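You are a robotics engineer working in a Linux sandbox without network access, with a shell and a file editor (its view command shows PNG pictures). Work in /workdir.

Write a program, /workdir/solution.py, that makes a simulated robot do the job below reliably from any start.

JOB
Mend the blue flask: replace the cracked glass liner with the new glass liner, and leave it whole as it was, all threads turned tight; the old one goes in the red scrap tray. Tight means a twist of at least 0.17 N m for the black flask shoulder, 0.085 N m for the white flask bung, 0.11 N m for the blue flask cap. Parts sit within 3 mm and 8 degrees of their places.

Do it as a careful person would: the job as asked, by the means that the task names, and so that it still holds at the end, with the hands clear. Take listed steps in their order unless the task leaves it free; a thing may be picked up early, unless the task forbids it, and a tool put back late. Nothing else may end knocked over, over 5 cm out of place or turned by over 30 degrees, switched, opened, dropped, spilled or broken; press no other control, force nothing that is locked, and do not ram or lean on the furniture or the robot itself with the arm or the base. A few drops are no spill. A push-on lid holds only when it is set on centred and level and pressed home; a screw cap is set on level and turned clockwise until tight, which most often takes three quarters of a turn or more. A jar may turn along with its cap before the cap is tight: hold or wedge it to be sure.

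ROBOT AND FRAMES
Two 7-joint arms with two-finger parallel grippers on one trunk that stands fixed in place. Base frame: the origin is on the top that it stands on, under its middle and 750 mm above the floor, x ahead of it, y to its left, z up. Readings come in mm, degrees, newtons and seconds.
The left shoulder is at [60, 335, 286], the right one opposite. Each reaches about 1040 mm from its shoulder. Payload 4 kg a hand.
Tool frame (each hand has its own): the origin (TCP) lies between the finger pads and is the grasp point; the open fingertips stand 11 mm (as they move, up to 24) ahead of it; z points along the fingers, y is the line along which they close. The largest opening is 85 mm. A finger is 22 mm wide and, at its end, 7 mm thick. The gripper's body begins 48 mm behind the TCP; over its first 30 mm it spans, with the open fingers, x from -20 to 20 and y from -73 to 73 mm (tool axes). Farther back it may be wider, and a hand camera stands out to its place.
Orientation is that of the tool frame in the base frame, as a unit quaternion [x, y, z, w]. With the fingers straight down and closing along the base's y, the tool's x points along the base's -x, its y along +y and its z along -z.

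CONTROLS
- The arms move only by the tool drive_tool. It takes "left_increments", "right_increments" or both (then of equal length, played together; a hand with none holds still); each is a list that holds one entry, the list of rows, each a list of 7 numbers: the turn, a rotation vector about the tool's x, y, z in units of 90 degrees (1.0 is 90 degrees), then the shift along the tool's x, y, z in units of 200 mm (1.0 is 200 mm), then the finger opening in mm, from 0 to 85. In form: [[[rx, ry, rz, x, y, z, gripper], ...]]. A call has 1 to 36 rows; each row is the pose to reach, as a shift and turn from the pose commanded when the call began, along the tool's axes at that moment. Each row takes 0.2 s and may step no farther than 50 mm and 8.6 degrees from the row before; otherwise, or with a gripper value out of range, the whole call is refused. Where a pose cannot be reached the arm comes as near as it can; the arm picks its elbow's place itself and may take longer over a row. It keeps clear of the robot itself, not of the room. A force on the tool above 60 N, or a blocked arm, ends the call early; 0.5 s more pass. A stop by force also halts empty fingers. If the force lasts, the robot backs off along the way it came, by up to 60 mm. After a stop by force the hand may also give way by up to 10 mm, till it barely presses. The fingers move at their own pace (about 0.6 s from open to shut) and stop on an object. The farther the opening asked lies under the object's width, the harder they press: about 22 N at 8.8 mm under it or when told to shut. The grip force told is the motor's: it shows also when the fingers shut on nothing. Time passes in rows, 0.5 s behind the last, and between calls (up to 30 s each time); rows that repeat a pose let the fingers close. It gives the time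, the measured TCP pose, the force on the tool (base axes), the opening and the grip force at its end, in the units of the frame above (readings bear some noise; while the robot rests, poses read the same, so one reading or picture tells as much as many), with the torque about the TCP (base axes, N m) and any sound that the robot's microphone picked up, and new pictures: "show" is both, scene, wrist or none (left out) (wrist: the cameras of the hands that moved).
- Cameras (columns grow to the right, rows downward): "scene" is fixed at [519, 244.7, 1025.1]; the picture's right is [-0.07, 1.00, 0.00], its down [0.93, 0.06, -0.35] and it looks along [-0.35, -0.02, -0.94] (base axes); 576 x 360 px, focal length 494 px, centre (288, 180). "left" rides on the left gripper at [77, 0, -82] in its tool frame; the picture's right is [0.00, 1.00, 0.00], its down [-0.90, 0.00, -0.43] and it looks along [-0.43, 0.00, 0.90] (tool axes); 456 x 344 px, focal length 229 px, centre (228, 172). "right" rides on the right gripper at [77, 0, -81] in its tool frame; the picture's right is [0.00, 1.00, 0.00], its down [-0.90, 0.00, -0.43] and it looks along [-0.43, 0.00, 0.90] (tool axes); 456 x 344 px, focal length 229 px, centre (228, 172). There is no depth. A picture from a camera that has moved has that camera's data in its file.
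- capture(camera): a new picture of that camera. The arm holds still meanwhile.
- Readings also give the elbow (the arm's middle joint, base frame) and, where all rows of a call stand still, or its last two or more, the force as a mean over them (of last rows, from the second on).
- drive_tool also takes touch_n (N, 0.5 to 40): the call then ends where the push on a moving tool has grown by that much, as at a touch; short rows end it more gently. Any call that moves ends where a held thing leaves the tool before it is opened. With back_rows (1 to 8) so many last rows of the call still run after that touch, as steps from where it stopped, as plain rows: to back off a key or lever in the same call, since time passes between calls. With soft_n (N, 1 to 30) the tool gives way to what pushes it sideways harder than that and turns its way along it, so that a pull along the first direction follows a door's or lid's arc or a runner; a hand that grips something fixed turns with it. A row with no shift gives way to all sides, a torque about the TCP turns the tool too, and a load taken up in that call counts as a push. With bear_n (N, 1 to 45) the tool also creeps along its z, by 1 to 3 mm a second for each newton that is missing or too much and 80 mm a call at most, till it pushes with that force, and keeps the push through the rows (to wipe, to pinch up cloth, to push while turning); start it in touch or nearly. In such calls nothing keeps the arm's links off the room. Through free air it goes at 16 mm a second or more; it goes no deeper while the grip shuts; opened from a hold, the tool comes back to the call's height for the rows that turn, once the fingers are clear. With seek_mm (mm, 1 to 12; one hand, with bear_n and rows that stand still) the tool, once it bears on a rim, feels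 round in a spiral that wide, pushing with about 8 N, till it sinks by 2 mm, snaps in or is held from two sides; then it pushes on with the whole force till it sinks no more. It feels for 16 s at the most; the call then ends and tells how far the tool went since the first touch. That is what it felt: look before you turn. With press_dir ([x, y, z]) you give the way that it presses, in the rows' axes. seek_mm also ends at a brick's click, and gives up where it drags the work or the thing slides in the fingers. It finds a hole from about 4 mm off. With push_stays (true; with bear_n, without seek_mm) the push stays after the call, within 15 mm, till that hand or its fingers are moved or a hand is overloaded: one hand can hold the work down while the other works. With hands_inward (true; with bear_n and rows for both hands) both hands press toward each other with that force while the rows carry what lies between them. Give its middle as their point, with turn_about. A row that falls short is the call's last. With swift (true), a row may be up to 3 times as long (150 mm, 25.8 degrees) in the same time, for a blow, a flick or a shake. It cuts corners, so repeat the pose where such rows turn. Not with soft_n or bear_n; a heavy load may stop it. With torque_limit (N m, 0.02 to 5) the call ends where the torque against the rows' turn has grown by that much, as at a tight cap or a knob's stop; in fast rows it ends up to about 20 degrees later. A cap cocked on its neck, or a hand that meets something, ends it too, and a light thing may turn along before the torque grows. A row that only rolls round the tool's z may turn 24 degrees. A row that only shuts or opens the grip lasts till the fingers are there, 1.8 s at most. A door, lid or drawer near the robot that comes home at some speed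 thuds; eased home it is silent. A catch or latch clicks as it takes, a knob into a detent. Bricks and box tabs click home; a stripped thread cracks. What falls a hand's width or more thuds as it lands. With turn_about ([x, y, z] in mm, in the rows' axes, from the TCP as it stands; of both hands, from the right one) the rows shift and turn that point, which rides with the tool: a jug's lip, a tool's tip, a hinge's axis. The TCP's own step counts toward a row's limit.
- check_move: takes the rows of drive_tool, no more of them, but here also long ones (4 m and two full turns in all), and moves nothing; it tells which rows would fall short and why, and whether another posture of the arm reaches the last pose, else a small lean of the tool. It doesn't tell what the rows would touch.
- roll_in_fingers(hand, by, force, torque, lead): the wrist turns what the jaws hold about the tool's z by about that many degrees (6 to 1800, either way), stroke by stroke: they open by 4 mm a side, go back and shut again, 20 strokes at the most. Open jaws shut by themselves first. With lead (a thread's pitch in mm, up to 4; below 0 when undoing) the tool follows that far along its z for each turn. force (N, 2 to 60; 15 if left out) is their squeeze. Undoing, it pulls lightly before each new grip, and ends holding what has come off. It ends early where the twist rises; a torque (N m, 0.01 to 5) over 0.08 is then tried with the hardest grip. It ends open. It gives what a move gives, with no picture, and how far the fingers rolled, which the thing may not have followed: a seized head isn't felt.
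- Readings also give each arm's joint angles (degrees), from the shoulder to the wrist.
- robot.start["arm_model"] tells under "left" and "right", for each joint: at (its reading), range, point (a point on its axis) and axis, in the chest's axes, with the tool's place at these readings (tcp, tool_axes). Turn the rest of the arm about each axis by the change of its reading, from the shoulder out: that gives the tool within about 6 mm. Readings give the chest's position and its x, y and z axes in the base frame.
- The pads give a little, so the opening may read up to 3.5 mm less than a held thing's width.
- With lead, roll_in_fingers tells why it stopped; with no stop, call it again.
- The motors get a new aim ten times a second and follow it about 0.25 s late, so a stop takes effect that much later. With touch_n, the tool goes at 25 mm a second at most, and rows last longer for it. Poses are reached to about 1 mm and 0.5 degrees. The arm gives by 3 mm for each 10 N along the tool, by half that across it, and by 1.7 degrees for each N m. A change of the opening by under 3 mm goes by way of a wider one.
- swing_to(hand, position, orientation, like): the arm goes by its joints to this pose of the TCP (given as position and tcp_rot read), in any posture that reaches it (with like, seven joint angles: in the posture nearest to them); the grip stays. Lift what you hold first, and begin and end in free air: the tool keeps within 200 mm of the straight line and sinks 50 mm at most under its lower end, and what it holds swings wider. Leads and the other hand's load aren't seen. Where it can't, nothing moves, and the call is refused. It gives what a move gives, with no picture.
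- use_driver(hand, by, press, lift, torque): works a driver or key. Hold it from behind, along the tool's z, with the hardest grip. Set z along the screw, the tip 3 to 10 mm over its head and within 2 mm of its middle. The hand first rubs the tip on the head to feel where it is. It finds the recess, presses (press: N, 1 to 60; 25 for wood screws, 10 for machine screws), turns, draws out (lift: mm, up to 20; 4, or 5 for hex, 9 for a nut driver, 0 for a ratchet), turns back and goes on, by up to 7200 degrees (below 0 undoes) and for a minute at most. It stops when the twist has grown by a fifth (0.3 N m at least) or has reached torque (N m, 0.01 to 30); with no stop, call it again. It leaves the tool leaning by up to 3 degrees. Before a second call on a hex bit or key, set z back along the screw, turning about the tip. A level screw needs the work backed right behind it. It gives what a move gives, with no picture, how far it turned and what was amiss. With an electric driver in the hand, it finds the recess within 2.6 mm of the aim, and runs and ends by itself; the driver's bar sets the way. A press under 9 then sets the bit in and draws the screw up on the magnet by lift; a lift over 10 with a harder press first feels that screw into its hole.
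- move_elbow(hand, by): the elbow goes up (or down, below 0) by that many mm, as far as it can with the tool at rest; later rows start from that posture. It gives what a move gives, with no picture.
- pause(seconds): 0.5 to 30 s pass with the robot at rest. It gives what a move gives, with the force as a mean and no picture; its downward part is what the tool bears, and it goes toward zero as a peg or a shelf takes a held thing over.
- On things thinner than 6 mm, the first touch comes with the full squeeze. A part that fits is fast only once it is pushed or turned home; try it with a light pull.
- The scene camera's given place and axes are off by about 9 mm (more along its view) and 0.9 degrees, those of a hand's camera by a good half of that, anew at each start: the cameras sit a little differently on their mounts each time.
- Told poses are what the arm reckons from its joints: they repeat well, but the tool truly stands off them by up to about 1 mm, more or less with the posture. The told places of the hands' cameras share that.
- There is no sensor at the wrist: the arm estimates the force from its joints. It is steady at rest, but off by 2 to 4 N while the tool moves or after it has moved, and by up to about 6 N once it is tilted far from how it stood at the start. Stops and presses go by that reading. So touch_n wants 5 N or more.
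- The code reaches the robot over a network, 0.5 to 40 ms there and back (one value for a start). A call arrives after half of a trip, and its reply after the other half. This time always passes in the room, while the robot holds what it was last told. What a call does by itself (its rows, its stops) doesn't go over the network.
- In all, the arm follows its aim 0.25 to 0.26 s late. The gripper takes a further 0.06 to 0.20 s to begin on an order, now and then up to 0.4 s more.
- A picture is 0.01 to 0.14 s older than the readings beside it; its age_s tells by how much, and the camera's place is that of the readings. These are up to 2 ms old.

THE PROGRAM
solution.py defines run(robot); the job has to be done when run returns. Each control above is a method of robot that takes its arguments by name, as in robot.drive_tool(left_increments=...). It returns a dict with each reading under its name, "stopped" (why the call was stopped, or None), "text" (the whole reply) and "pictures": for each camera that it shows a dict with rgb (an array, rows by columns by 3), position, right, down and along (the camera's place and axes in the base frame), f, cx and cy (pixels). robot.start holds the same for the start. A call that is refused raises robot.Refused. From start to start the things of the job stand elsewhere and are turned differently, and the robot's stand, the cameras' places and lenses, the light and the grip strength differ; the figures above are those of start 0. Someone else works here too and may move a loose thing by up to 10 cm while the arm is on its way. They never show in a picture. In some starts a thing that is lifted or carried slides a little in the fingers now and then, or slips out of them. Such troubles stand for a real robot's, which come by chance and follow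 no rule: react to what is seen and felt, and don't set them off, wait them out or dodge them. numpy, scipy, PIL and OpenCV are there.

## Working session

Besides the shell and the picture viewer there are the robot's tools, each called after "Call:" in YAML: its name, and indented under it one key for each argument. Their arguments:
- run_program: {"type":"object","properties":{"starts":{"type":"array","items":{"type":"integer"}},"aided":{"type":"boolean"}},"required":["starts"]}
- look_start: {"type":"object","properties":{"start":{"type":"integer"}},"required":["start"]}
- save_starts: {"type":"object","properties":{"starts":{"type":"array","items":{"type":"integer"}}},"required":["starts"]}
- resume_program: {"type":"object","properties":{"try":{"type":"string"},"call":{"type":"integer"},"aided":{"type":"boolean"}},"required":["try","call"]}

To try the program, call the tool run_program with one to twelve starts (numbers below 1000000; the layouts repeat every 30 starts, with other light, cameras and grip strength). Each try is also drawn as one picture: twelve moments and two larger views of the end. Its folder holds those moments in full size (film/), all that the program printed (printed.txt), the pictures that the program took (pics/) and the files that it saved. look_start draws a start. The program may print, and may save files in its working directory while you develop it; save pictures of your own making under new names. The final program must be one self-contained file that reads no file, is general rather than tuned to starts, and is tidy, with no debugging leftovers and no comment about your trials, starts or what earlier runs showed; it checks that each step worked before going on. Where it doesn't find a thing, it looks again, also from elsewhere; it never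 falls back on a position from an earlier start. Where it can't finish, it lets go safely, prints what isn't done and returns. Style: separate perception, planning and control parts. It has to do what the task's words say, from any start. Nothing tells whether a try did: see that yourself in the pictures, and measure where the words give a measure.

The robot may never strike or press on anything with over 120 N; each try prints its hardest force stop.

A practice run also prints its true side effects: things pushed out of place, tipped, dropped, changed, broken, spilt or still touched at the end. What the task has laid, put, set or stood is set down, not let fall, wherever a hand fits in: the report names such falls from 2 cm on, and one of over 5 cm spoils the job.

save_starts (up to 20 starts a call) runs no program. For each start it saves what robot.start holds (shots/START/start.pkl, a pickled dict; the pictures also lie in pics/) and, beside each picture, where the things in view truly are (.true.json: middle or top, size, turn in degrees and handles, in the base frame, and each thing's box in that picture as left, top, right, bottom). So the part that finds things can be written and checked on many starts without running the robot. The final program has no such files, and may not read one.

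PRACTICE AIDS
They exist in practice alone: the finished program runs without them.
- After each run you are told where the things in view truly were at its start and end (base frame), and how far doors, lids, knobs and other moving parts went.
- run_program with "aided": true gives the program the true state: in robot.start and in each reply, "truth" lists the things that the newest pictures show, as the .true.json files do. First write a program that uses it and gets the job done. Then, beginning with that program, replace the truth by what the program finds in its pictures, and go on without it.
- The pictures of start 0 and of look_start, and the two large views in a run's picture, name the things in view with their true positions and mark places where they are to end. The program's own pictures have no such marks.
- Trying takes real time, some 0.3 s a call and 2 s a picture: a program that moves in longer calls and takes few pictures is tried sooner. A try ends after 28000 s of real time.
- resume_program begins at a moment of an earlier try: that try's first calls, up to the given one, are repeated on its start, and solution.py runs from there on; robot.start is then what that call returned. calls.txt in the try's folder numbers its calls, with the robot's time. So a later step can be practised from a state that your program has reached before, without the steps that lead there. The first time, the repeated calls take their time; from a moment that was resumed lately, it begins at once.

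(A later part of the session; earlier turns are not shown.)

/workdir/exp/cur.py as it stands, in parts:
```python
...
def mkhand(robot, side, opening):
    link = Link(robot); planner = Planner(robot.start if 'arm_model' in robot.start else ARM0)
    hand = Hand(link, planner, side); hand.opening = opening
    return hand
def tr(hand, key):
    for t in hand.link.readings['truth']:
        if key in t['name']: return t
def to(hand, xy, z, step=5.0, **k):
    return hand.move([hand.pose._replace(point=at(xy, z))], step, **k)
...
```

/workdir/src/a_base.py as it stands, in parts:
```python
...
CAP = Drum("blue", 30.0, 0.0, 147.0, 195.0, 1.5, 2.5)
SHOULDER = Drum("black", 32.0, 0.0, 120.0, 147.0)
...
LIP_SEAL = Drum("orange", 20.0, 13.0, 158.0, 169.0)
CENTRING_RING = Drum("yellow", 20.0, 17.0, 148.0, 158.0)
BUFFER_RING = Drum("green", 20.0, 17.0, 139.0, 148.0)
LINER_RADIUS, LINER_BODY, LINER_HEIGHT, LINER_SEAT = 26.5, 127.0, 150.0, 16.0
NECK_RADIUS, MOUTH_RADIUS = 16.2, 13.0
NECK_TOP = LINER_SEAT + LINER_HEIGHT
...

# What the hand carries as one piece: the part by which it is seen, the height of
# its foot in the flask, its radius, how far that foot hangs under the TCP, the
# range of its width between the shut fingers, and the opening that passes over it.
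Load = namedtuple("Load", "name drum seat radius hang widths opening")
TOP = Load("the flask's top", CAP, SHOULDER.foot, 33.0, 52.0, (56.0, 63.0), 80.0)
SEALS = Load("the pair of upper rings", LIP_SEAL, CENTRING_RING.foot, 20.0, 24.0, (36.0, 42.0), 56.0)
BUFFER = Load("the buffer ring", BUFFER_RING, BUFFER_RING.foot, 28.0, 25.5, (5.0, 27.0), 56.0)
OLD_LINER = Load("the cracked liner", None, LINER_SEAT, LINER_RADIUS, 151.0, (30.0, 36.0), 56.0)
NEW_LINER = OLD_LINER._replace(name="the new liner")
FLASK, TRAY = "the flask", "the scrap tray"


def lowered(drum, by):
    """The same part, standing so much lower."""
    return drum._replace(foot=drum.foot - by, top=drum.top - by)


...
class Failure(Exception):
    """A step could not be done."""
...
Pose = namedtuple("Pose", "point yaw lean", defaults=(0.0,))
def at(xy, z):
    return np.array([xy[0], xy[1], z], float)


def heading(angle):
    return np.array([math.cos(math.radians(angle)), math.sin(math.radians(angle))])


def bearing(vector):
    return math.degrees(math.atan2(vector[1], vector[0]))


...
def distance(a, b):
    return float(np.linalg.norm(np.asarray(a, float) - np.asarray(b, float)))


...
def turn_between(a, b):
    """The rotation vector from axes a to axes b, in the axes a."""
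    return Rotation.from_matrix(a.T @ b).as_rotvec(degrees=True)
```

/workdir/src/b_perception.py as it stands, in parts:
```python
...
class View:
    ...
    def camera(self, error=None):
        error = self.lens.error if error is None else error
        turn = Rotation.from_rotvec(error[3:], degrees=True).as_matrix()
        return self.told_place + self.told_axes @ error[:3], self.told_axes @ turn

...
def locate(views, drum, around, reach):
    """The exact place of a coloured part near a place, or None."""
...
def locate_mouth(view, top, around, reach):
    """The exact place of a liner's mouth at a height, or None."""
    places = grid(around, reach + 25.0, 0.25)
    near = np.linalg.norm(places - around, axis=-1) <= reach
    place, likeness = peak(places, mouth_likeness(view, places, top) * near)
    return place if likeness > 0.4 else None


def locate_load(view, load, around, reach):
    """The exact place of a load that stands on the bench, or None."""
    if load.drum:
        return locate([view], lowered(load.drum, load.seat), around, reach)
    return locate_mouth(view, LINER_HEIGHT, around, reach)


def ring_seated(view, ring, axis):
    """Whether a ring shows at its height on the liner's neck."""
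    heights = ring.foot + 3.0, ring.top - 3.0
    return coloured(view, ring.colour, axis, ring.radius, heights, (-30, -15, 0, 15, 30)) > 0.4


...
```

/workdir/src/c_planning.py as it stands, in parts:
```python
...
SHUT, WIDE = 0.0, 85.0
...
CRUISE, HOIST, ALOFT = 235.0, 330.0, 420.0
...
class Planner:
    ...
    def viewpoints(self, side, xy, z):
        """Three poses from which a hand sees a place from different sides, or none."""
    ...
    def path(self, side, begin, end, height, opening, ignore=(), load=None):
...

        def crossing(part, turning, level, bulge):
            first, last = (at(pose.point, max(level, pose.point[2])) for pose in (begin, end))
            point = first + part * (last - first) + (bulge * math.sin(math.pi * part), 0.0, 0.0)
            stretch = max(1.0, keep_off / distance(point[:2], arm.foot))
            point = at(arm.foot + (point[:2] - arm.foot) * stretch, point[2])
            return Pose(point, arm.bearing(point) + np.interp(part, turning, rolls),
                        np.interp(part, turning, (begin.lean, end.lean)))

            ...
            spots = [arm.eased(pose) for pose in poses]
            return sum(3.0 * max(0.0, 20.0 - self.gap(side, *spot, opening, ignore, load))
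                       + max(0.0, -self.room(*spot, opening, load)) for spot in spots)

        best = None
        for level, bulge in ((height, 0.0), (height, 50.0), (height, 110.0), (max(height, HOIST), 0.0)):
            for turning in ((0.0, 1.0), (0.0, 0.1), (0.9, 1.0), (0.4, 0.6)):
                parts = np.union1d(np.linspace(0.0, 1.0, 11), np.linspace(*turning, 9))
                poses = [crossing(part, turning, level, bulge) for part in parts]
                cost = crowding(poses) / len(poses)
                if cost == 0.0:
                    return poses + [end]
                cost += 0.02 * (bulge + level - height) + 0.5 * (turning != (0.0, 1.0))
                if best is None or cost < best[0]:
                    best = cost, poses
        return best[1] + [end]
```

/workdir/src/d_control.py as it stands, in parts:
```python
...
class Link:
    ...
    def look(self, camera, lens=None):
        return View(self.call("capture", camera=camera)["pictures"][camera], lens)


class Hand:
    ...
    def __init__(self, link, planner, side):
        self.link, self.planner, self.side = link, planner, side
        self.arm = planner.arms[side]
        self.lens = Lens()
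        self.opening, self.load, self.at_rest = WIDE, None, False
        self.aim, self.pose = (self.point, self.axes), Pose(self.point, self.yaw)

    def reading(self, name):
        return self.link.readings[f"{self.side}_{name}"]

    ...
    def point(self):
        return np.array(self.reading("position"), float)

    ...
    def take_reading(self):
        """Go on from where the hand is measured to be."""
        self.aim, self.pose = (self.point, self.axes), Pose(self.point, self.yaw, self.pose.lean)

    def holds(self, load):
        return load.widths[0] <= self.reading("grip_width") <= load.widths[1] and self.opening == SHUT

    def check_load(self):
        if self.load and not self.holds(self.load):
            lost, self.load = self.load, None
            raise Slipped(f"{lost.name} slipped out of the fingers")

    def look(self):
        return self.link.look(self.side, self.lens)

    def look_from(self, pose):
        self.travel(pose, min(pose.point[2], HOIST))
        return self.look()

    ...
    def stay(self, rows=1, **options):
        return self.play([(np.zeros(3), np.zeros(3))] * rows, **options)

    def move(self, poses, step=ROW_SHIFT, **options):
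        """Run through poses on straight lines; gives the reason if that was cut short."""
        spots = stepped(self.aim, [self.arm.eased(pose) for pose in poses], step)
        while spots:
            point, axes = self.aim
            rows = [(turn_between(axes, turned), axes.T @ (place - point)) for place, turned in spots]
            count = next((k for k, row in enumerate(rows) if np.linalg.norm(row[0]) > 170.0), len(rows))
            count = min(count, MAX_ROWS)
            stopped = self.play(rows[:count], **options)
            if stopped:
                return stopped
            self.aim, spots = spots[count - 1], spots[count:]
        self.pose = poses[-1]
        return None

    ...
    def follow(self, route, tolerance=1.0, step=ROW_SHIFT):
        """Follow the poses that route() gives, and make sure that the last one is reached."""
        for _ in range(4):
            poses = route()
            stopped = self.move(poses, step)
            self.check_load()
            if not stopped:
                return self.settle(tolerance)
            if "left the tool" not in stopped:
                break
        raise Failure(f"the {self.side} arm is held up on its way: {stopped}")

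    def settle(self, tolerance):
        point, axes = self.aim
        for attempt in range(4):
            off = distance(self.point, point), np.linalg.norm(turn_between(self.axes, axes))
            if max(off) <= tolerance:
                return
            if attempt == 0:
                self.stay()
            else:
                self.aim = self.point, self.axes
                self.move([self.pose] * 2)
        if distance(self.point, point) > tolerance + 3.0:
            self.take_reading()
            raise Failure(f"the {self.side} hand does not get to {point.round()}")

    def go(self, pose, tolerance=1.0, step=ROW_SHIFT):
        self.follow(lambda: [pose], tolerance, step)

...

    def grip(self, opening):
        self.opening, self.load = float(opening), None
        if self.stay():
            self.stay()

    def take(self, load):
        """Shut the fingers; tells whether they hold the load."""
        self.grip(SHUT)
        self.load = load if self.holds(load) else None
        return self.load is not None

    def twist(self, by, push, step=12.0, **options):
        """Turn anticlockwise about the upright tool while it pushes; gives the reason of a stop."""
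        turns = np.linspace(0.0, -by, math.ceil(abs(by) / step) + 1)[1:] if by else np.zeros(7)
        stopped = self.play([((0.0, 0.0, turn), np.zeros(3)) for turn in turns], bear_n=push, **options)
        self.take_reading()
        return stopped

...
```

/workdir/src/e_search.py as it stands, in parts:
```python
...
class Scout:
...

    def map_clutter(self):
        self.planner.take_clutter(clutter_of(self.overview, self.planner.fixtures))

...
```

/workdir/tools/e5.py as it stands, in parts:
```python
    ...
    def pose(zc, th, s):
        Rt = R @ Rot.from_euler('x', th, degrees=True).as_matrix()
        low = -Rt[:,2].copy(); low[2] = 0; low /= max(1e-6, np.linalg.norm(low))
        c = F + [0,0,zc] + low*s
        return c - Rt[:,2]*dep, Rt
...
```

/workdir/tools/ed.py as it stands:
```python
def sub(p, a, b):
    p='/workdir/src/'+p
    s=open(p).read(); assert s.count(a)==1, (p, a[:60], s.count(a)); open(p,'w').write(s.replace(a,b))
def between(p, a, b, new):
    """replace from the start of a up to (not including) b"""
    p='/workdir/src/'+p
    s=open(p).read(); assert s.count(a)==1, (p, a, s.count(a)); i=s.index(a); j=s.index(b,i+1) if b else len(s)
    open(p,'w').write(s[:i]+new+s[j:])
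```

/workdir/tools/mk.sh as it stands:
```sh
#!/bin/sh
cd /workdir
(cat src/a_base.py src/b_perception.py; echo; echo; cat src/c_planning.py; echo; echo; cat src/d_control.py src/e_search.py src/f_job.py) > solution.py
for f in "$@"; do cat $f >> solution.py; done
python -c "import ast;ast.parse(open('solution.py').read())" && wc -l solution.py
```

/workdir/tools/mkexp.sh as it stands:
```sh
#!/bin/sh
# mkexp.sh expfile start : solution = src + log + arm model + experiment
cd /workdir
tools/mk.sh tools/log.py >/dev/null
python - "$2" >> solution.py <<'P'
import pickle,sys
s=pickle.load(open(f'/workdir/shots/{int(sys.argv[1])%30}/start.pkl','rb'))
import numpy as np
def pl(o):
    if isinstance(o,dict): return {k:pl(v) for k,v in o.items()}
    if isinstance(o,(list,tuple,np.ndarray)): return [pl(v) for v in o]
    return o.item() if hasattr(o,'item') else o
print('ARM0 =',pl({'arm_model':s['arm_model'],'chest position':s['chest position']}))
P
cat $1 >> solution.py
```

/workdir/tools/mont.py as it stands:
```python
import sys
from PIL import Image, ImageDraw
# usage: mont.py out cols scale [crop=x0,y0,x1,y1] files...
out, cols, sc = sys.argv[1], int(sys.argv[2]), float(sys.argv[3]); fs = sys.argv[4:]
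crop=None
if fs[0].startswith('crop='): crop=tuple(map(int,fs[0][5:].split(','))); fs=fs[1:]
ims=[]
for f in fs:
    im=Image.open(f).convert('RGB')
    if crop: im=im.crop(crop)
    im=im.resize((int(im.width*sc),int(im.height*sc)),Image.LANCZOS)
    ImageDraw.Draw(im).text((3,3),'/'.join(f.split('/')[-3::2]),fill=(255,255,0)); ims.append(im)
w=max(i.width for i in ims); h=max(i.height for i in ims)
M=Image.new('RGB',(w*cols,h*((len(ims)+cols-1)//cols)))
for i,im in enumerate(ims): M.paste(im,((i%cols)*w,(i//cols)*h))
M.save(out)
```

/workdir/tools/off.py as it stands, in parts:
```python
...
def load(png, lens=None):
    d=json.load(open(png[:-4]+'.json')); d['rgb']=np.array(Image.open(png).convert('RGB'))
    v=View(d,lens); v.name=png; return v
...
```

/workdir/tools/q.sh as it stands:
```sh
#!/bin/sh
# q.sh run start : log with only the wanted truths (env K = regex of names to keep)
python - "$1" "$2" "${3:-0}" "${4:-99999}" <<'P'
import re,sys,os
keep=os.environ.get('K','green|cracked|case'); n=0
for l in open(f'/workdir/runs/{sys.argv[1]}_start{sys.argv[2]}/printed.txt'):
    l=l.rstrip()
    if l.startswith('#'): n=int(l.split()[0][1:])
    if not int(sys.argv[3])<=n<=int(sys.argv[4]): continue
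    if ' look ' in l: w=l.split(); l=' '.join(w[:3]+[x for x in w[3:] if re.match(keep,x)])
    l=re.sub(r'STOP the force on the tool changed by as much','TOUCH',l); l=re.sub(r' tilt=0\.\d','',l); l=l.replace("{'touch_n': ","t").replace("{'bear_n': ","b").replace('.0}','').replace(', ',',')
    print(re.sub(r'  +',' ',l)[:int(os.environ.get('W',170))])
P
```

View /workdir/view/a.png

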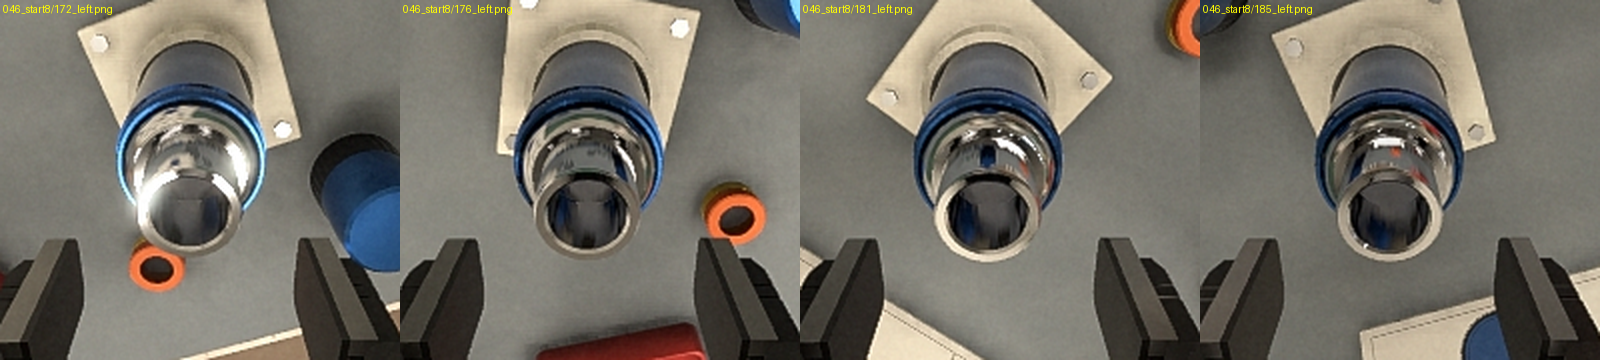

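```bash
cd /workdir && K='new|case' tools/q.sh 035 0 | sed -n '/put the new liner in/,/put the buffer/p'; K='new|case' tools/q.sh 035 22 | sed -n '/put the new liner in/,/put the buffer/p'; grep -n "drive_tool" runs/035_start8/calls.txt | sed -n '110,116p' | cut -c1-200; ls runs/035_start8
```

```text
STEP put the new liner in
#137 [294.3] l n=1 p=[150.4,46.9,235.0] yaw=-152 tilt=23.9 F=[-0.2,3.1,1.4] w=56.4
#138 [300.3] l n=26 p=[201.3,461.9,233.6] yaw=-137 tilt=24.0 F=[0.5,0.6,1.0] w=56.4
#139 look left new:[202,464,75]y-29t0 case:[174,350,69]y99t0
#140 [301.4] l n=2 p=[201.8,463.6,193.8] yaw=-137 tilt=24.0 F=[-0.6,-0.3,0.1] w=56.4
#141 [302.1] l n=1 p=[201.9,463.6,194.2] yaw=-137 tilt=23.8 F=[-0.5,-0.3,0.2] w=56.4
#142 [303.0] l n=2 p=[203.1,463.5,194.6] yaw=-137 tilt=24.2 F=[0.1,0.1,-0.5] w=56.4
#143 look left new:[202,464,75]y-29t0 case:[174,350,69]y99t0
#144 [303.9] l n=1 p=[202.7,464.9,194.8] yaw=-137 tilt=24.2 F=[0.5,0.0,-0.5] w=56.4
#145 [306.2] l n=9 t7 p=[203.3,464.1,150.5] yaw=-137 tilt=24.3 F=[0.3,1.5,0.0] w=56.4
#146 [307.3] l n=1 p=[203.0,464.2,151.0] yaw=-137 tilt=23.9 F=[0.4,2.3,0.1] w=33.3
#147 [308.4] l n=3 p=[203.2,464.8,180.8] yaw=-137 tilt=23.9 F=[-0.8,0.0,-1.0] w=33.3
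#148 [313.2] l n=21 p=[175.2,349.7,329.9] yaw=-171 tilt=24.1 F=[-0.8,1.9,-0.4] w=33.3
#149 [313.9] l n=1 p=[175.5,349.7,293.1] yaw=-170 tilt=24.1 F=[0.5,-1.7,1.3] w=32.7
#150 look left new:[175,349,214]y-65t1 case:[174,350,69]y99t0
#151 [316.6] l n=26 t7 p=[175.4,349.1,250.6] yaw=-170 tilt=24.1 F=[1.1,2.1,-0.4] w=32.7 TOUCH
#152 [317.5] l n=2 p=[174.8,349.8,254.6] yaw=-171 tilt=24.2 F=[0.8,2.3,-0.5] w=32.7
#153 [318.9] l n=36 t7 p=[175.3,350.1,251.0] yaw=-171 tilt=24.2 F=[1.0,1.4,1.7] w=32.7 TOUCH
FAILED put the new liner in the new liner does not go in
STEP put the new liner in
#122 [283.7] r n=30 p=[256.1,-529.4,448.8] yaw=-225 F=[-1.3,-0.4,-1.0] w=56.4
#123 [285.9] move_r n=0 {'by': 53.555552291848585} p=[256.1,-529.1,449.6] yaw=-225 F=[-0.8,-0.6,-0.5] w=56.4
#124 [287.0] l n=1 p=[258.3,528.3,449.8] yaw=-135 F=[-0.3,-1.2,-0.8] w=56.4
#125 [293.4] l n=29 p=[219.5,-238.5,237.0] yaw=-254 F=[0.4,-2.2,-0.1] w=56.4
#126 [294.1] l n=1 p=[219.7,-238.1,237.4] yaw=-254 F=[0.4,-2.4,-0.4] w=56.4
#127 [295.0] l n=2 p=[222.2,-238.8,235.4] yaw=-254 F=[-0.6,-1.8,0.0] w=56.4
#128 look left new:[223,-239,75]y-40t0 case:[175,-101,69]y-84t0
#129 [296.0] l n=2 p=[224.6,-242.6,195.2] yaw=-254 F=[-0.8,-1.5,0.6] w=56.4
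#130 look left new:[223,-239,75]y-40t0 case:[175,-101,69]y-84t0
#131 [296.8] l n=1 p=[224.0,-241.7,194.7] yaw=-254 F=[-1.4,-1.6,0.7] w=56.4
#132 [299.1] l n=9 t7 p=[223.9,-241.9,150.8] yaw=-254 F=[-0.2,-1.4,0.4] w=56.4
#133 [300.7] l n=1 p=[223.9,-241.9,150.7] yaw=-254 F=[0.1,-1.5,0.5] w=34.0
#134 [301.8] l n=3 p=[222.8,-241.6,180.9] yaw=-254 F=[-1.8,-1.9,-2.0] w=34.0
#135 [306.5] l n=21 p=[174.9,-100.6,329.0] yaw=-255 F=[1.8,-0.5,-1.4] w=34.0
#136 [307.2] l n=1 p=[174.6,-101.1,291.9] yaw=-255 F=[0.8,-0.7,-0.9] w=34.0
#137 [307.9] l n=1 p=[174.7,-101.0,292.3] yaw=-255 F=[0.8,-1.5,-0.8] w=34.0
#138 [308.9] l n=2 p=[174.8,-101.3,293.0] yaw=-255 F=[0.1,-3.3,-1.4] w=34.0
#139 look left new:[174,-97,217]y-41t1 case:[175,-101,69]y-84t0
#140 [315.0] l n=26 t7 p=[175.5,-102.2,166.7] yaw=-255 F=[0.4,-1.2,0.0] w=34.0 TOUCH
#141 [316.1] l n=1 p=[175.4,-100.7,166.6] yaw=-255 F=[0.3,-1.3,-0.4] w=56.4
#142 [317.0] l n=2 p=[174.7,-99.2,215.4] yaw=-255 F=[-0.1,-1.6,-0.6] w=56.4
#143 look left new:[175,-99,91]y-40t0 case:[175,-99,69]y-84t0
STEP put the buffer ring back
125:125 245.9 s drive_tool
126:126 246.9 s drive_tool
127:127 254.6 s drive_tool
128:128 257.0 s drive_tool
129:129 257.9 s drive_tool
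130:130 259.5 s drive_tool
131:131 260.6 s drive_tool
calls.txt
film
film.png
pics
printed.txt
solution.py
```

```bash
cd /workdir && ls runs/035_start0/pics | tail -8; python tools/mont.py view/a.png 3 3 crop=128,60,328,260 $(ls runs/035_start0/pics/*left.png | tail -3) $(ls runs/035_start8/pics/*left.png | sed -n '12,14p')
```

```text
168_left.json
168_left.png
172_left.json
172_left.png
176_left.json
176_left.png
183_left.json
183_left.png
```

View /workdir/view/a.png

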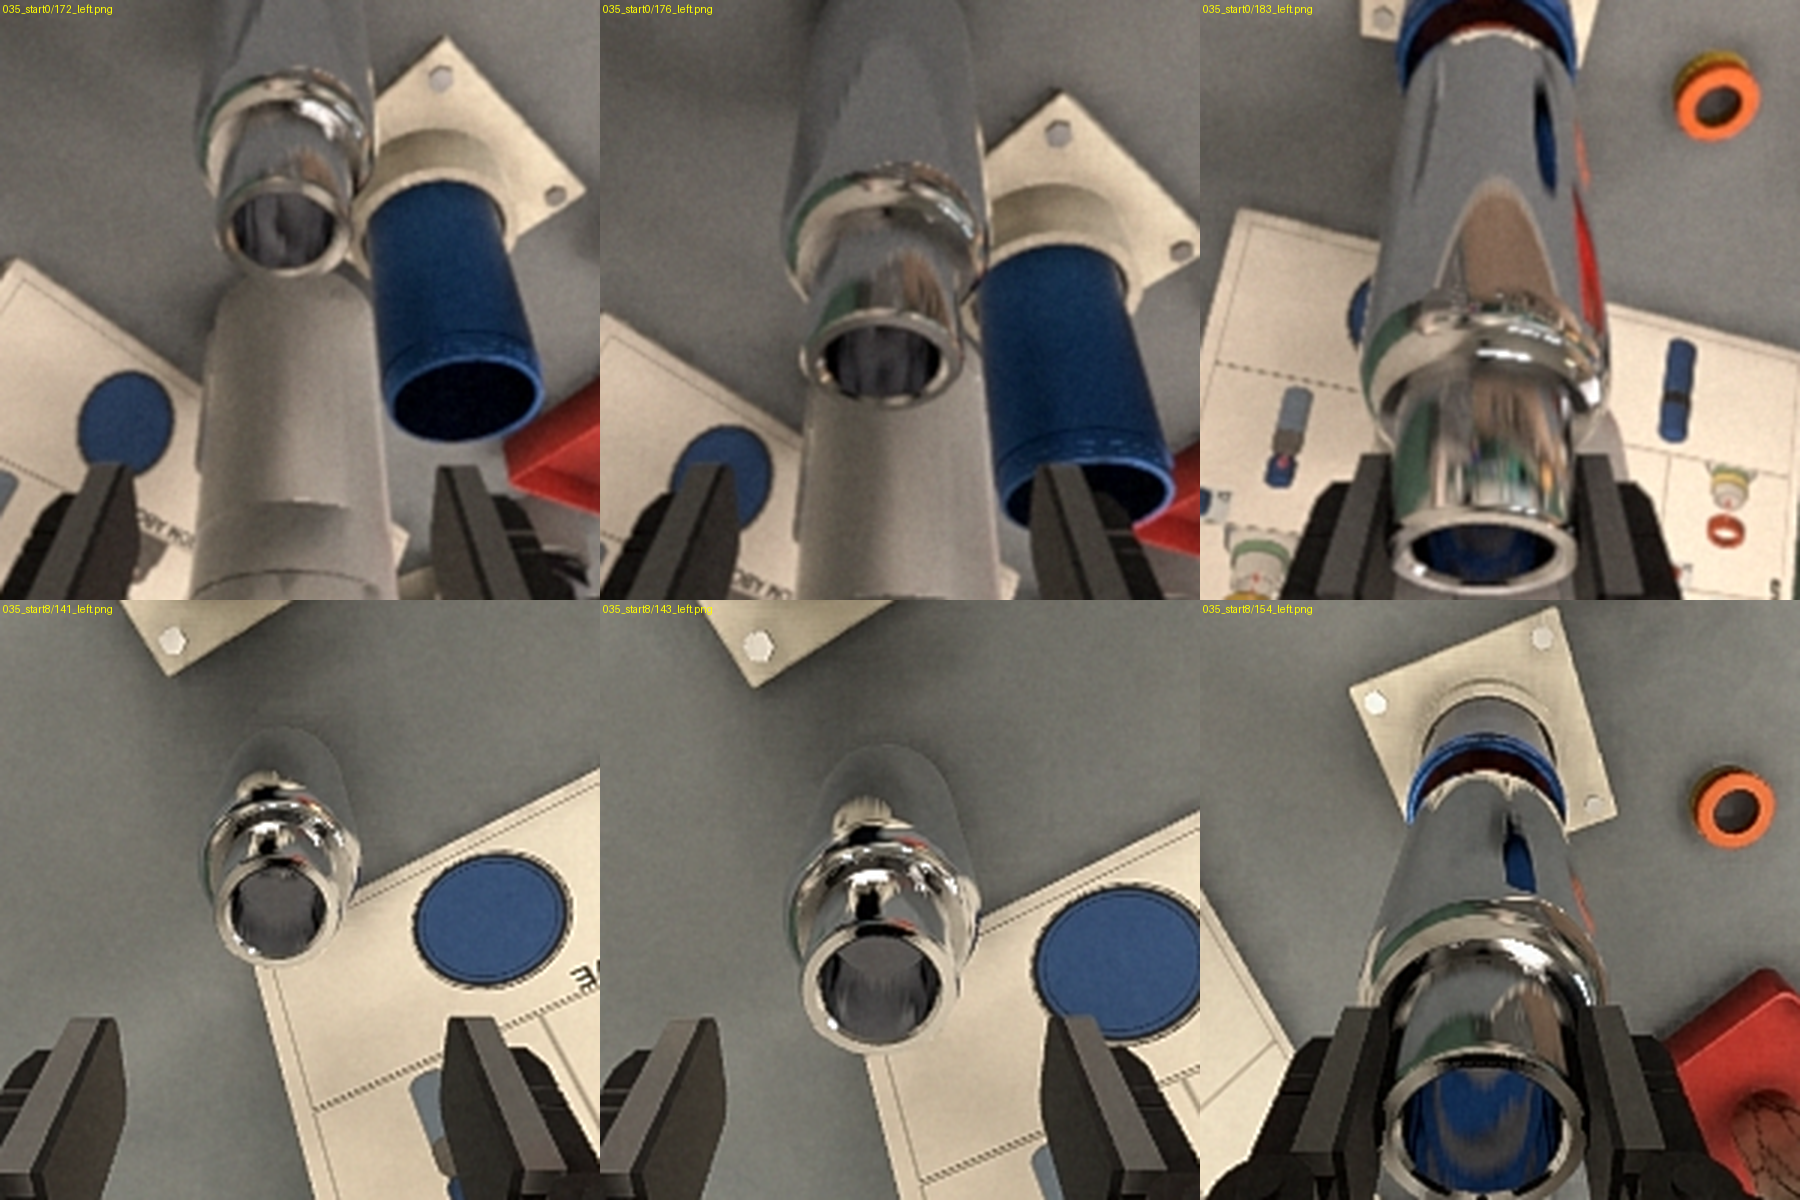

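```bash
cd /workdir && cat > exp/e11.py <<'P'
def run(robot):
    hand = mkhand(robot, 'left', SHUT)
    hand.pose = Pose(hand.point, hand.yaw, 24.0)
    base = np.array([175.3, 349.8])
    X, Y = heading(hand.pose.yaw), heading(hand.pose.yaw + 90)
    for dx, dy, touch in [(0,0,7),(0,0,12),(1.5,0,7),(-1.5,0,7),(0,1.5,7),(0,-1.5,7),(3,0,7),(-3,0,7),(0,3,7),(0,-3,7)]:
        xy = base + dx*X + dy*Y
        to(hand, hand.pose.point[:2], 262.0); to(hand, xy, 262.0); 
        s = to(hand, xy, 232.0, 3.0, touch_n=touch); hand.look()
        print('RESULT', dx, dy, touch, np.round(hand.point[:2]-base,1), hand.point[2], bool(s), hand.reading('wrist_force'), hand.reading('wrist_torque'), [tr(hand,k)['centre'] + [tr(hand,k)['tilt']] for k in ('new','case')])
P
cat exp/lib.py exp/e11.py > exp/cur.py; tools/mkexp.sh exp/cur.py 0
```

```text
(no output)
```

Call:
resume_program:
  try: "035_start0"
  call: 152
  aided: true

```text
start 0: the program ran to its end; ended at 359 s after 40 calls; force stops 0; side effects: fl liner is still touched; picture: runs/047_start0/film.png
truly, at the start (base frame, mm): new glass liner middle [202.0, 464.0, 75.0], turned -29.0 degrees; black flask shoulder middle [175.0, 350.0, 146.0], turned 90.0 degrees; blue flask cap middle [175.0, 350.0, 171.0], turned 90.0 degrees; scrap tray top [153.0, 47.0, 4.0], turned 103.0 degrees
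truly, at the end (base frame, mm): new glass liner middle [175.0, 352.0, 171.0], turned -66.0 degrees; green buffer ring middle [302.0, 152.0, 5.0], turned -172.0 degrees; yellow centring ring middle [119.0, 223.0, 5.0], turned 13.0 degrees; orange lip seal middle [119.0, 223.0, 16.0], turned 12.0 degrees; black flask shoulder middle [259.0, 251.0, 26.0], turned 60.0 degrees; blue flask cap middle [259.0, 251.0, 51.0], turned 60.0 degrees; cracked glass liner middle [148.0, 48.0, 79.0], turned 118.0 degrees; scrap tray top [153.0, 47.0, 4.0], turned 103.0 degrees; blue flask case middle [175.0, 351.0, 69.0], turned 98.0 degrees; flask leaflet middle [-133.0, 287.0, 133.0], turned 79.0 degrees; red scrap tray middle [153.0, 47.0, 18.0], turned 103.0 degrees
truly, parts that move: brown mailer right outer wall turns from 90 (shut) to 0 (open) degrees: 0 at the start, 0 to 0 on the way, 0 at the end; brown mailer right inner wall turns from 90 (shut) to 0 (open) degrees: 0 at the start, 0 to 0 on the way, 0 at the end
 F=[-1.3, 2.6, -0.6] w=32.7  
#27 [347.0] l n=10 {'touch_n': 7} p=[173.0, 348.9, 250.9] yaw=-171 tilt=23.9 F=[0.3, 2.6, 1.0] w=32.7 STOP the force on the tool changed by as much 
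#28 look left new:[174,349,171]y-66t0 yellow:[119,223,5]y13t0 orange:[119,223,16]y12t0 shoulder:[259,251,26]y60t0 cap:[259,251,51]y60t0 cracked:[148,48,79]y118t0 case:[175,350,69]y98t0 tray:[153,47,18]y103t0
RESULT 3 0 7 [-2.3 -0.9] 250.9 True [0.3, 2.6, 1.0] [-0.24, 0.0, -0.09] [[174.0, 349.0, 171.0, 0], [175.0, 350.0, 69.0, 0]]
#29 [348.2] l n=3  p=[172.2, 349.1, 262.6] yaw=-171 tilt=23.9 F=[-1.7, 1.3, -1.4] w=32.7  
#30 [349.1] l n=2  p=[178.1, 350.7, 261.9] yaw=-171 tilt=24.0 F=[-1.3, 0.9, -0.9] w=32.7  
#31 [351.5] l n=10 {'touch_n': 7} p=[176.9, 350.5, 240.4] yaw=-171 tilt=23.9 F=[-1.3, 0.8, 0.2] w=32.7 STOP the force on the tool changed by as much 
#32 look left new:[178,350,160]y-66t1 yellow:[119,223,5]y13t0 orange:[119,223,16]y12t0 shoulder:[259,251,26]y60t0 cap:[259,251,51]y60t0 cracked:[148,48,79]y118t0 case:[177,350,70]y98t1 tray:[153,47,18]y103t0
RESULT -3 0 7 [1.6 0.7] 240.4 True [-1.3, 0.8, 0.2] [-0.18, -0.03, -0.12] [[178.0, 350.0, 160.0, 1], [177.0, 350.0, 70.0, 1]]
#33 [353.1] l n=5  p=[177.6, 350.8, 262.6] yaw=-171 tilt=24.4 F=[1.4, 0.3, 0.9] w=32.7  
#34 [353.8] l n=1  p=[177.0, 346.8, 262.2] yaw=-171 tilt=24.4 F=[1.5, 0.0, 1.0] w=32.7  
#35 [355.6] l n=10 {'touch_n': 7} p=[177.2, 347.2, 250.2] yaw=-171 tilt=24.2 F=[1.4, 2.0, 1.2] w=32.7 STOP the force on the tool changed by as much 
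#36 look left new:[178,347,170]y-66t1 yellow:[119,223,5]y13t0 orange:[119,223,16]y12t0 shoulder:[259,251,26]y60t0 cap:[259,251,51]y60t0 cracked:[148,48,79]y118t0 case:[177,348,70]y98t2 tray:[153,47,18]y103t0
RESULT 0 3 7 [ 1.9 -2.6] 250.2 True [1.4, 2.0, 1.2] [-0.25, 0.2, -0.02] [[178.0, 347.0, 170.0, 1], [177.0, 348.0, 70.0, 2]]
#37 [356.8] l n=3  p=[176.8, 346.1, 262.1] yaw=-171 tilt=24.2 F=[-0.2, 1.8, 0.3] w=32.7  
#38 [357.7] l n=2  p=[174.5, 352.1, 262.5] yaw=-171 tilt=24.2 F=[1.1, 0.0, 0.4] w=32.7  
#39 [359.4] l n=10 {'touch_n': 7} p=[174.6, 351.9, 250.9] yaw=-171 tilt=24.2 F=[0.9, 0.7, -0.2] w=32.7 STOP the force on the tool changed by as much 
#40 look left new:[175,352,171]y-66t0 yellow:[119,223,5]y13t0 orange:[119,223,16]y12t0 shoulder:[259,251,26]y60t0 cap:[259,251,51]y60t0 cracked:[148,48,79]y118t0 case:[175,351,69]y98t1 tray:[153,47,18]y103t0
RESULT 0 -3 7 [-0.7  2.1] 250.9 True [0.9, 0.7, -0.2] [-0.18, 0.24, -0.01] [[175.0, 352.0, 171.0, 0], [175.0, 351.0, 69.0, 1]]
```

```bash
cd /workdir && grep RESULT runs/047_start0/printed.txt
```

```text
RESULT 0 0 7 [ 0.2 -0.5] 232.4 False [1.5, 1.0, 0.3] [-0.23, 0.22, 0.05] [[177.0, 350.0, 152.0, 1], [176.0, 350.0, 70.0, 1]]
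RESULT 0 0 12 [ 0.1 -0.2] 232.2 False [1.8, 1.2, -0.7] [-0.17, 0.33, -0.06] [[177.0, 350.0, 152.0, 1], [176.0, 350.0, 70.0, 1]]
RESULT 1.5 0 7 [-1.  -0.4] 249.9 True [0.5, 0.4, -3.3] [-0.13, 0.32, -0.26] [[176.0, 349.0, 170.0, 1], [176.0, 350.0, 69.0, 1]]
RESULT -1.5 0 7 [1.1 0.2] 232.5 False [0.6, 0.5, -1.0] [-0.04, 0.25, -0.04] [[178.0, 350.0, 153.0, 1], [177.0, 350.0, 70.0, 1]]
RESULT 0 1.5 7 [ 0.8 -1. ] 250.1 True [0.6, 1.3, 1.2] [-0.14, 0.02, -0.12] [[177.0, 348.0, 170.0, 1], [176.0, 349.0, 70.0, 1]]
RESULT 0 -1.5 7 [-1.3  1.7] 250.7 True [-1.6, 0.5, 2.8] [-0.15, -0.27, -0.11] [[176.0, 351.0, 171.0, 1], [176.0, 350.0, 69.0, 1]]
RESULT 3 0 7 [-2.3 -0.9] 250.9 True [0.3, 2.6, 1.0] [-0.24, 0.0, -0.09] [[174.0, 349.0, 171.0, 0], [175.0, 350.0, 69.0, 0]]
RESULT -3 0 7 [1.6 0.7] 240.4 True [-1.3, 0.8, 0.2] [-0.18, -0.03, -0.12] [[178.0, 350.0, 160.0, 1], [177.0, 350.0, 70.0, 1]]
RESULT 0 3 7 [ 1.9 -2.6] 250.2 True [1.4, 2.0, 1.2] [-0.25, 0.2, -0.02] [[178.0, 347.0, 170.0, 1], [177.0, 348.0, 70.0, 2]]
RESULT 0 -3 7 [-0.7  2.1] 250.9 True [0.9, 0.7, -0.2] [-0.18, 0.24, -0.01] [[175.0, 352.0, 171.0, 0], [175.0, 351.0, 69.0, 1]]
```

```bash
cd /workdir && cp -r src src_bak1 && PYTHONPATH=tools python - <<'P'
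from ed import *
# ---- base
sub('a_base.py','NECK_RADIUS, MOUTH_RADIUS = 16.2, 13.0','NECK_RADIUS, MOUTH_RADIUS = 16.2, 12.4')
between('a_base.py','# What the hand carries as one piece','FLASK, TRAY =','''# What the hand carries as one piece: the part by which it is seen, the height of
# its foot in the flask, its radius, how far that foot hangs under the TCP, the
# range of its width between the shut fingers, the opening that passes over it,
# and how far from its axis it is gripped.
Load = namedtuple("Load", "name drum seat radius hang widths opening aside", defaults=(0.0,))
TOP = Load("the flask's top", CAP, SHOULDER.foot, 33.0, 52.0, (56.0, 63.0), 80.0)
SEALS = Load("the pair of upper rings", LIP_SEAL, CENTRING_RING.foot, 20.0, 24.0, (36.0, 42.0), 56.0)
# The buffer ring is soft: gripped across it squashes flat, by its wall it stays round.
BUFFER = Load("the buffer ring", BUFFER_RING, BUFFER_RING.foot, 28.0, 25.5, (5.0, 27.0), 56.0)
BUFFER_BY_WALL = BUFFER._replace(radius=37.0, hang=28.5, widths=(2.5, 10.0), opening=22.0, aside=16.8)
OLD_LINER = Load("the cracked liner", None, LINER_SEAT, LINER_RADIUS, 151.0, (30.0, 36.0), 56.0)
NEW_LINER = OLD_LINER._replace(name="the new liner")
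''')
sub('a_base.py','''def bearing(vector):''','''def turned(vector, angle):
    return vector[0] * heading(angle) + vector[1] * heading(angle + 90.0)


def bearing(vector):''')

# ---- perception
between('b_perception.py','def locate_load(','def ring_seated','''def crossing(sightings):
    """One place from (view, place) pairs, which err alike along their lines of sight."""
    rows = [np.column_stack([np.eye(2), heading(bearing(place - view.camera()[0][:2]))])
            for view, place in sightings]
    places = [place for _, place in sightings]
    return np.linalg.lstsq(np.vstack(rows + [[0.0, 0.0, 0.15]]), np.append(places, 0.0), rcond=None)[0][:2]


def locate_load(view, load, around, reach):
    """The exact place of a load that stands on the bench, or None."""
    if load.drum:
        return locate([view], lowered(load.drum, load.seat), around, reach)
    return locate_mouth(view, LINER_HEIGHT, around, reach)


''')
sub('c_planning.py','def crossing(part, turning, level, bulge):','def on_the_way(part, turning, level, bulge):')
sub('c_planning.py','poses = [crossing(part, turning, level, bulge)','poses = [on_the_way(part, turning, level, bulge)')

# ---- control
sub('d_control.py','''        self.opening, self.load, self.at_rest = WIDE, None, False
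''','''        self.opening, self.load, self.at_rest = WIDE, None, False
        self.offset = np.zeros(2)       # from the TCP to the axis of the load, at yaw 0
''')
sub('d_control.py','''    def holds(self, load):''','''    def over(self, xy, z):
        """The pose that brings the load's axis, or else the TCP, over a place."""
        return self.pose._replace(point=at(xy - turned(self.offset, self.pose.yaw), z))

    def holds(self, load):''')
sub('d_control.py','''            rows = [(turn_between(axes, turned), axes.T @ (place - point)) for place, turned in spots]''','''            rows = [(turn_between(axes, to), axes.T @ (place - point)) for place, to in spots]''')
sub('d_control.py','''            stopped = self.move(poses, step)
            self.check_load()''','''            stopped = self.move(poses + poses[-1:], step)
            self.check_load()''')
between('d_control.py','    def settle(','    def go(','''    def settle(self, tolerance):
        """Make up for the miss of the last move; for only a part of it where it is small."""
        point, axes = self.aim
        for _ in range(5):
            shift, turn = self.point - point, turn_between(axes, self.axes)
            if np.linalg.norm(shift * (1.0, 1.0, 0.6)) <= tolerance and np.linalg.norm(turn) <= tolerance + 0.3:
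                return
            part = 0.6 if np.linalg.norm(shift) < 1.5 else 1.0
            self.aim = point + part * shift, axes @ Rotation.from_rotvec(part * turn, degrees=True).as_matrix()
            self.move([self.pose] * 2)
        if distance(self.point, point) > tolerance + 3.0:
            self.take_reading()
            raise Failure(f"the {self.side} hand does not get to {point.round()}")

''')
between('d_control.py','    def grip(','    def twist(','''    def grip(self, opening):
        self.opening, self.load, self.offset = float(opening), None, np.zeros(2)
        if self.stay():
            self.stay()

    def take(self, load, xy=None):
        """Shut the fingers on a load that stands at a place; tells whether they hold it."""
        self.grip(SHUT)
        if self.holds(load):
            ahead = 0.0 if xy is None else (xy - self.point[:2]) @ heading(self.pose.yaw)
            self.load, self.offset = load, np.array([ahead, -load.aside])
        return self.load is not None

''')

# ---- search
sub('e_search.py','''    def map_clutter(self):''','''    def sight_mouth(self, hand, xy, top):
        """The place of a liner's mouth as a hand sees it from several sides, or None."""
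        poses = self.planner.viewpoints(hand.side, xy, CRUISE)
        sightings = []
        for pose in poses[::1 if poses and hand.pose.yaw < poses[1].yaw else -1]:
            view = hand.look_from(pose)
            place = locate_mouth(view, top, xy, 14.0)
            if place is not None:
                sightings.append((view, place))
        return crossing(sightings) if len(sightings) >= 2 else None

    def measure_neck(self, hand):
        """Take the flask's axis anew: the case has some play in its holder."""
        xy = self.sight_mouth(hand, self.flask_axis[hand.side], NECK_TOP)
        if xy is None:
            raise Failure("the liner's mouth is not to be seen in the flask")
        self.flask_axis[hand.side] = xy

    def map_clutter(self):''')
P
grep -n "turned" src/*.py | head -30
```

```text
src/a_base.py:103:def turned(vector, angle):
src/d_control.py:66:        return self.pose._replace(point=at(xy - turned(self.offset, self.pose.yaw), z))
src/f_job.py:139:        turned = (height - self.tight_height) / THREAD_RISE * THREAD_TURN + min(high - low, 90.0)
src/f_job.py:141:        while turned < THREAD_TURN + 140.0:
src/f_job.py:142:            self.regrip(hand, low, SHOULDER_GRIP + THREAD_RISE * min(turned / THREAD_TURN, 1.0))
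src/f_job.py:144:            turned += high - low
src/f_job.py:265:        turned = 0.0
src/f_job.py:266:        while turned < THREAD_TURN - 250.0:
src/f_job.py:267:            self.regrip(hand, high, CAP_GRIP + THREAD_RISE * (1.0 - turned / THREAD_TURN))
src/f_job.py:269:            turned += high - low
src/f_job.py:273:            turned += high - hand.pose.yaw
src/f_job.py:274:            print("tighten", height, self.tight_height, turned, stopped)
```

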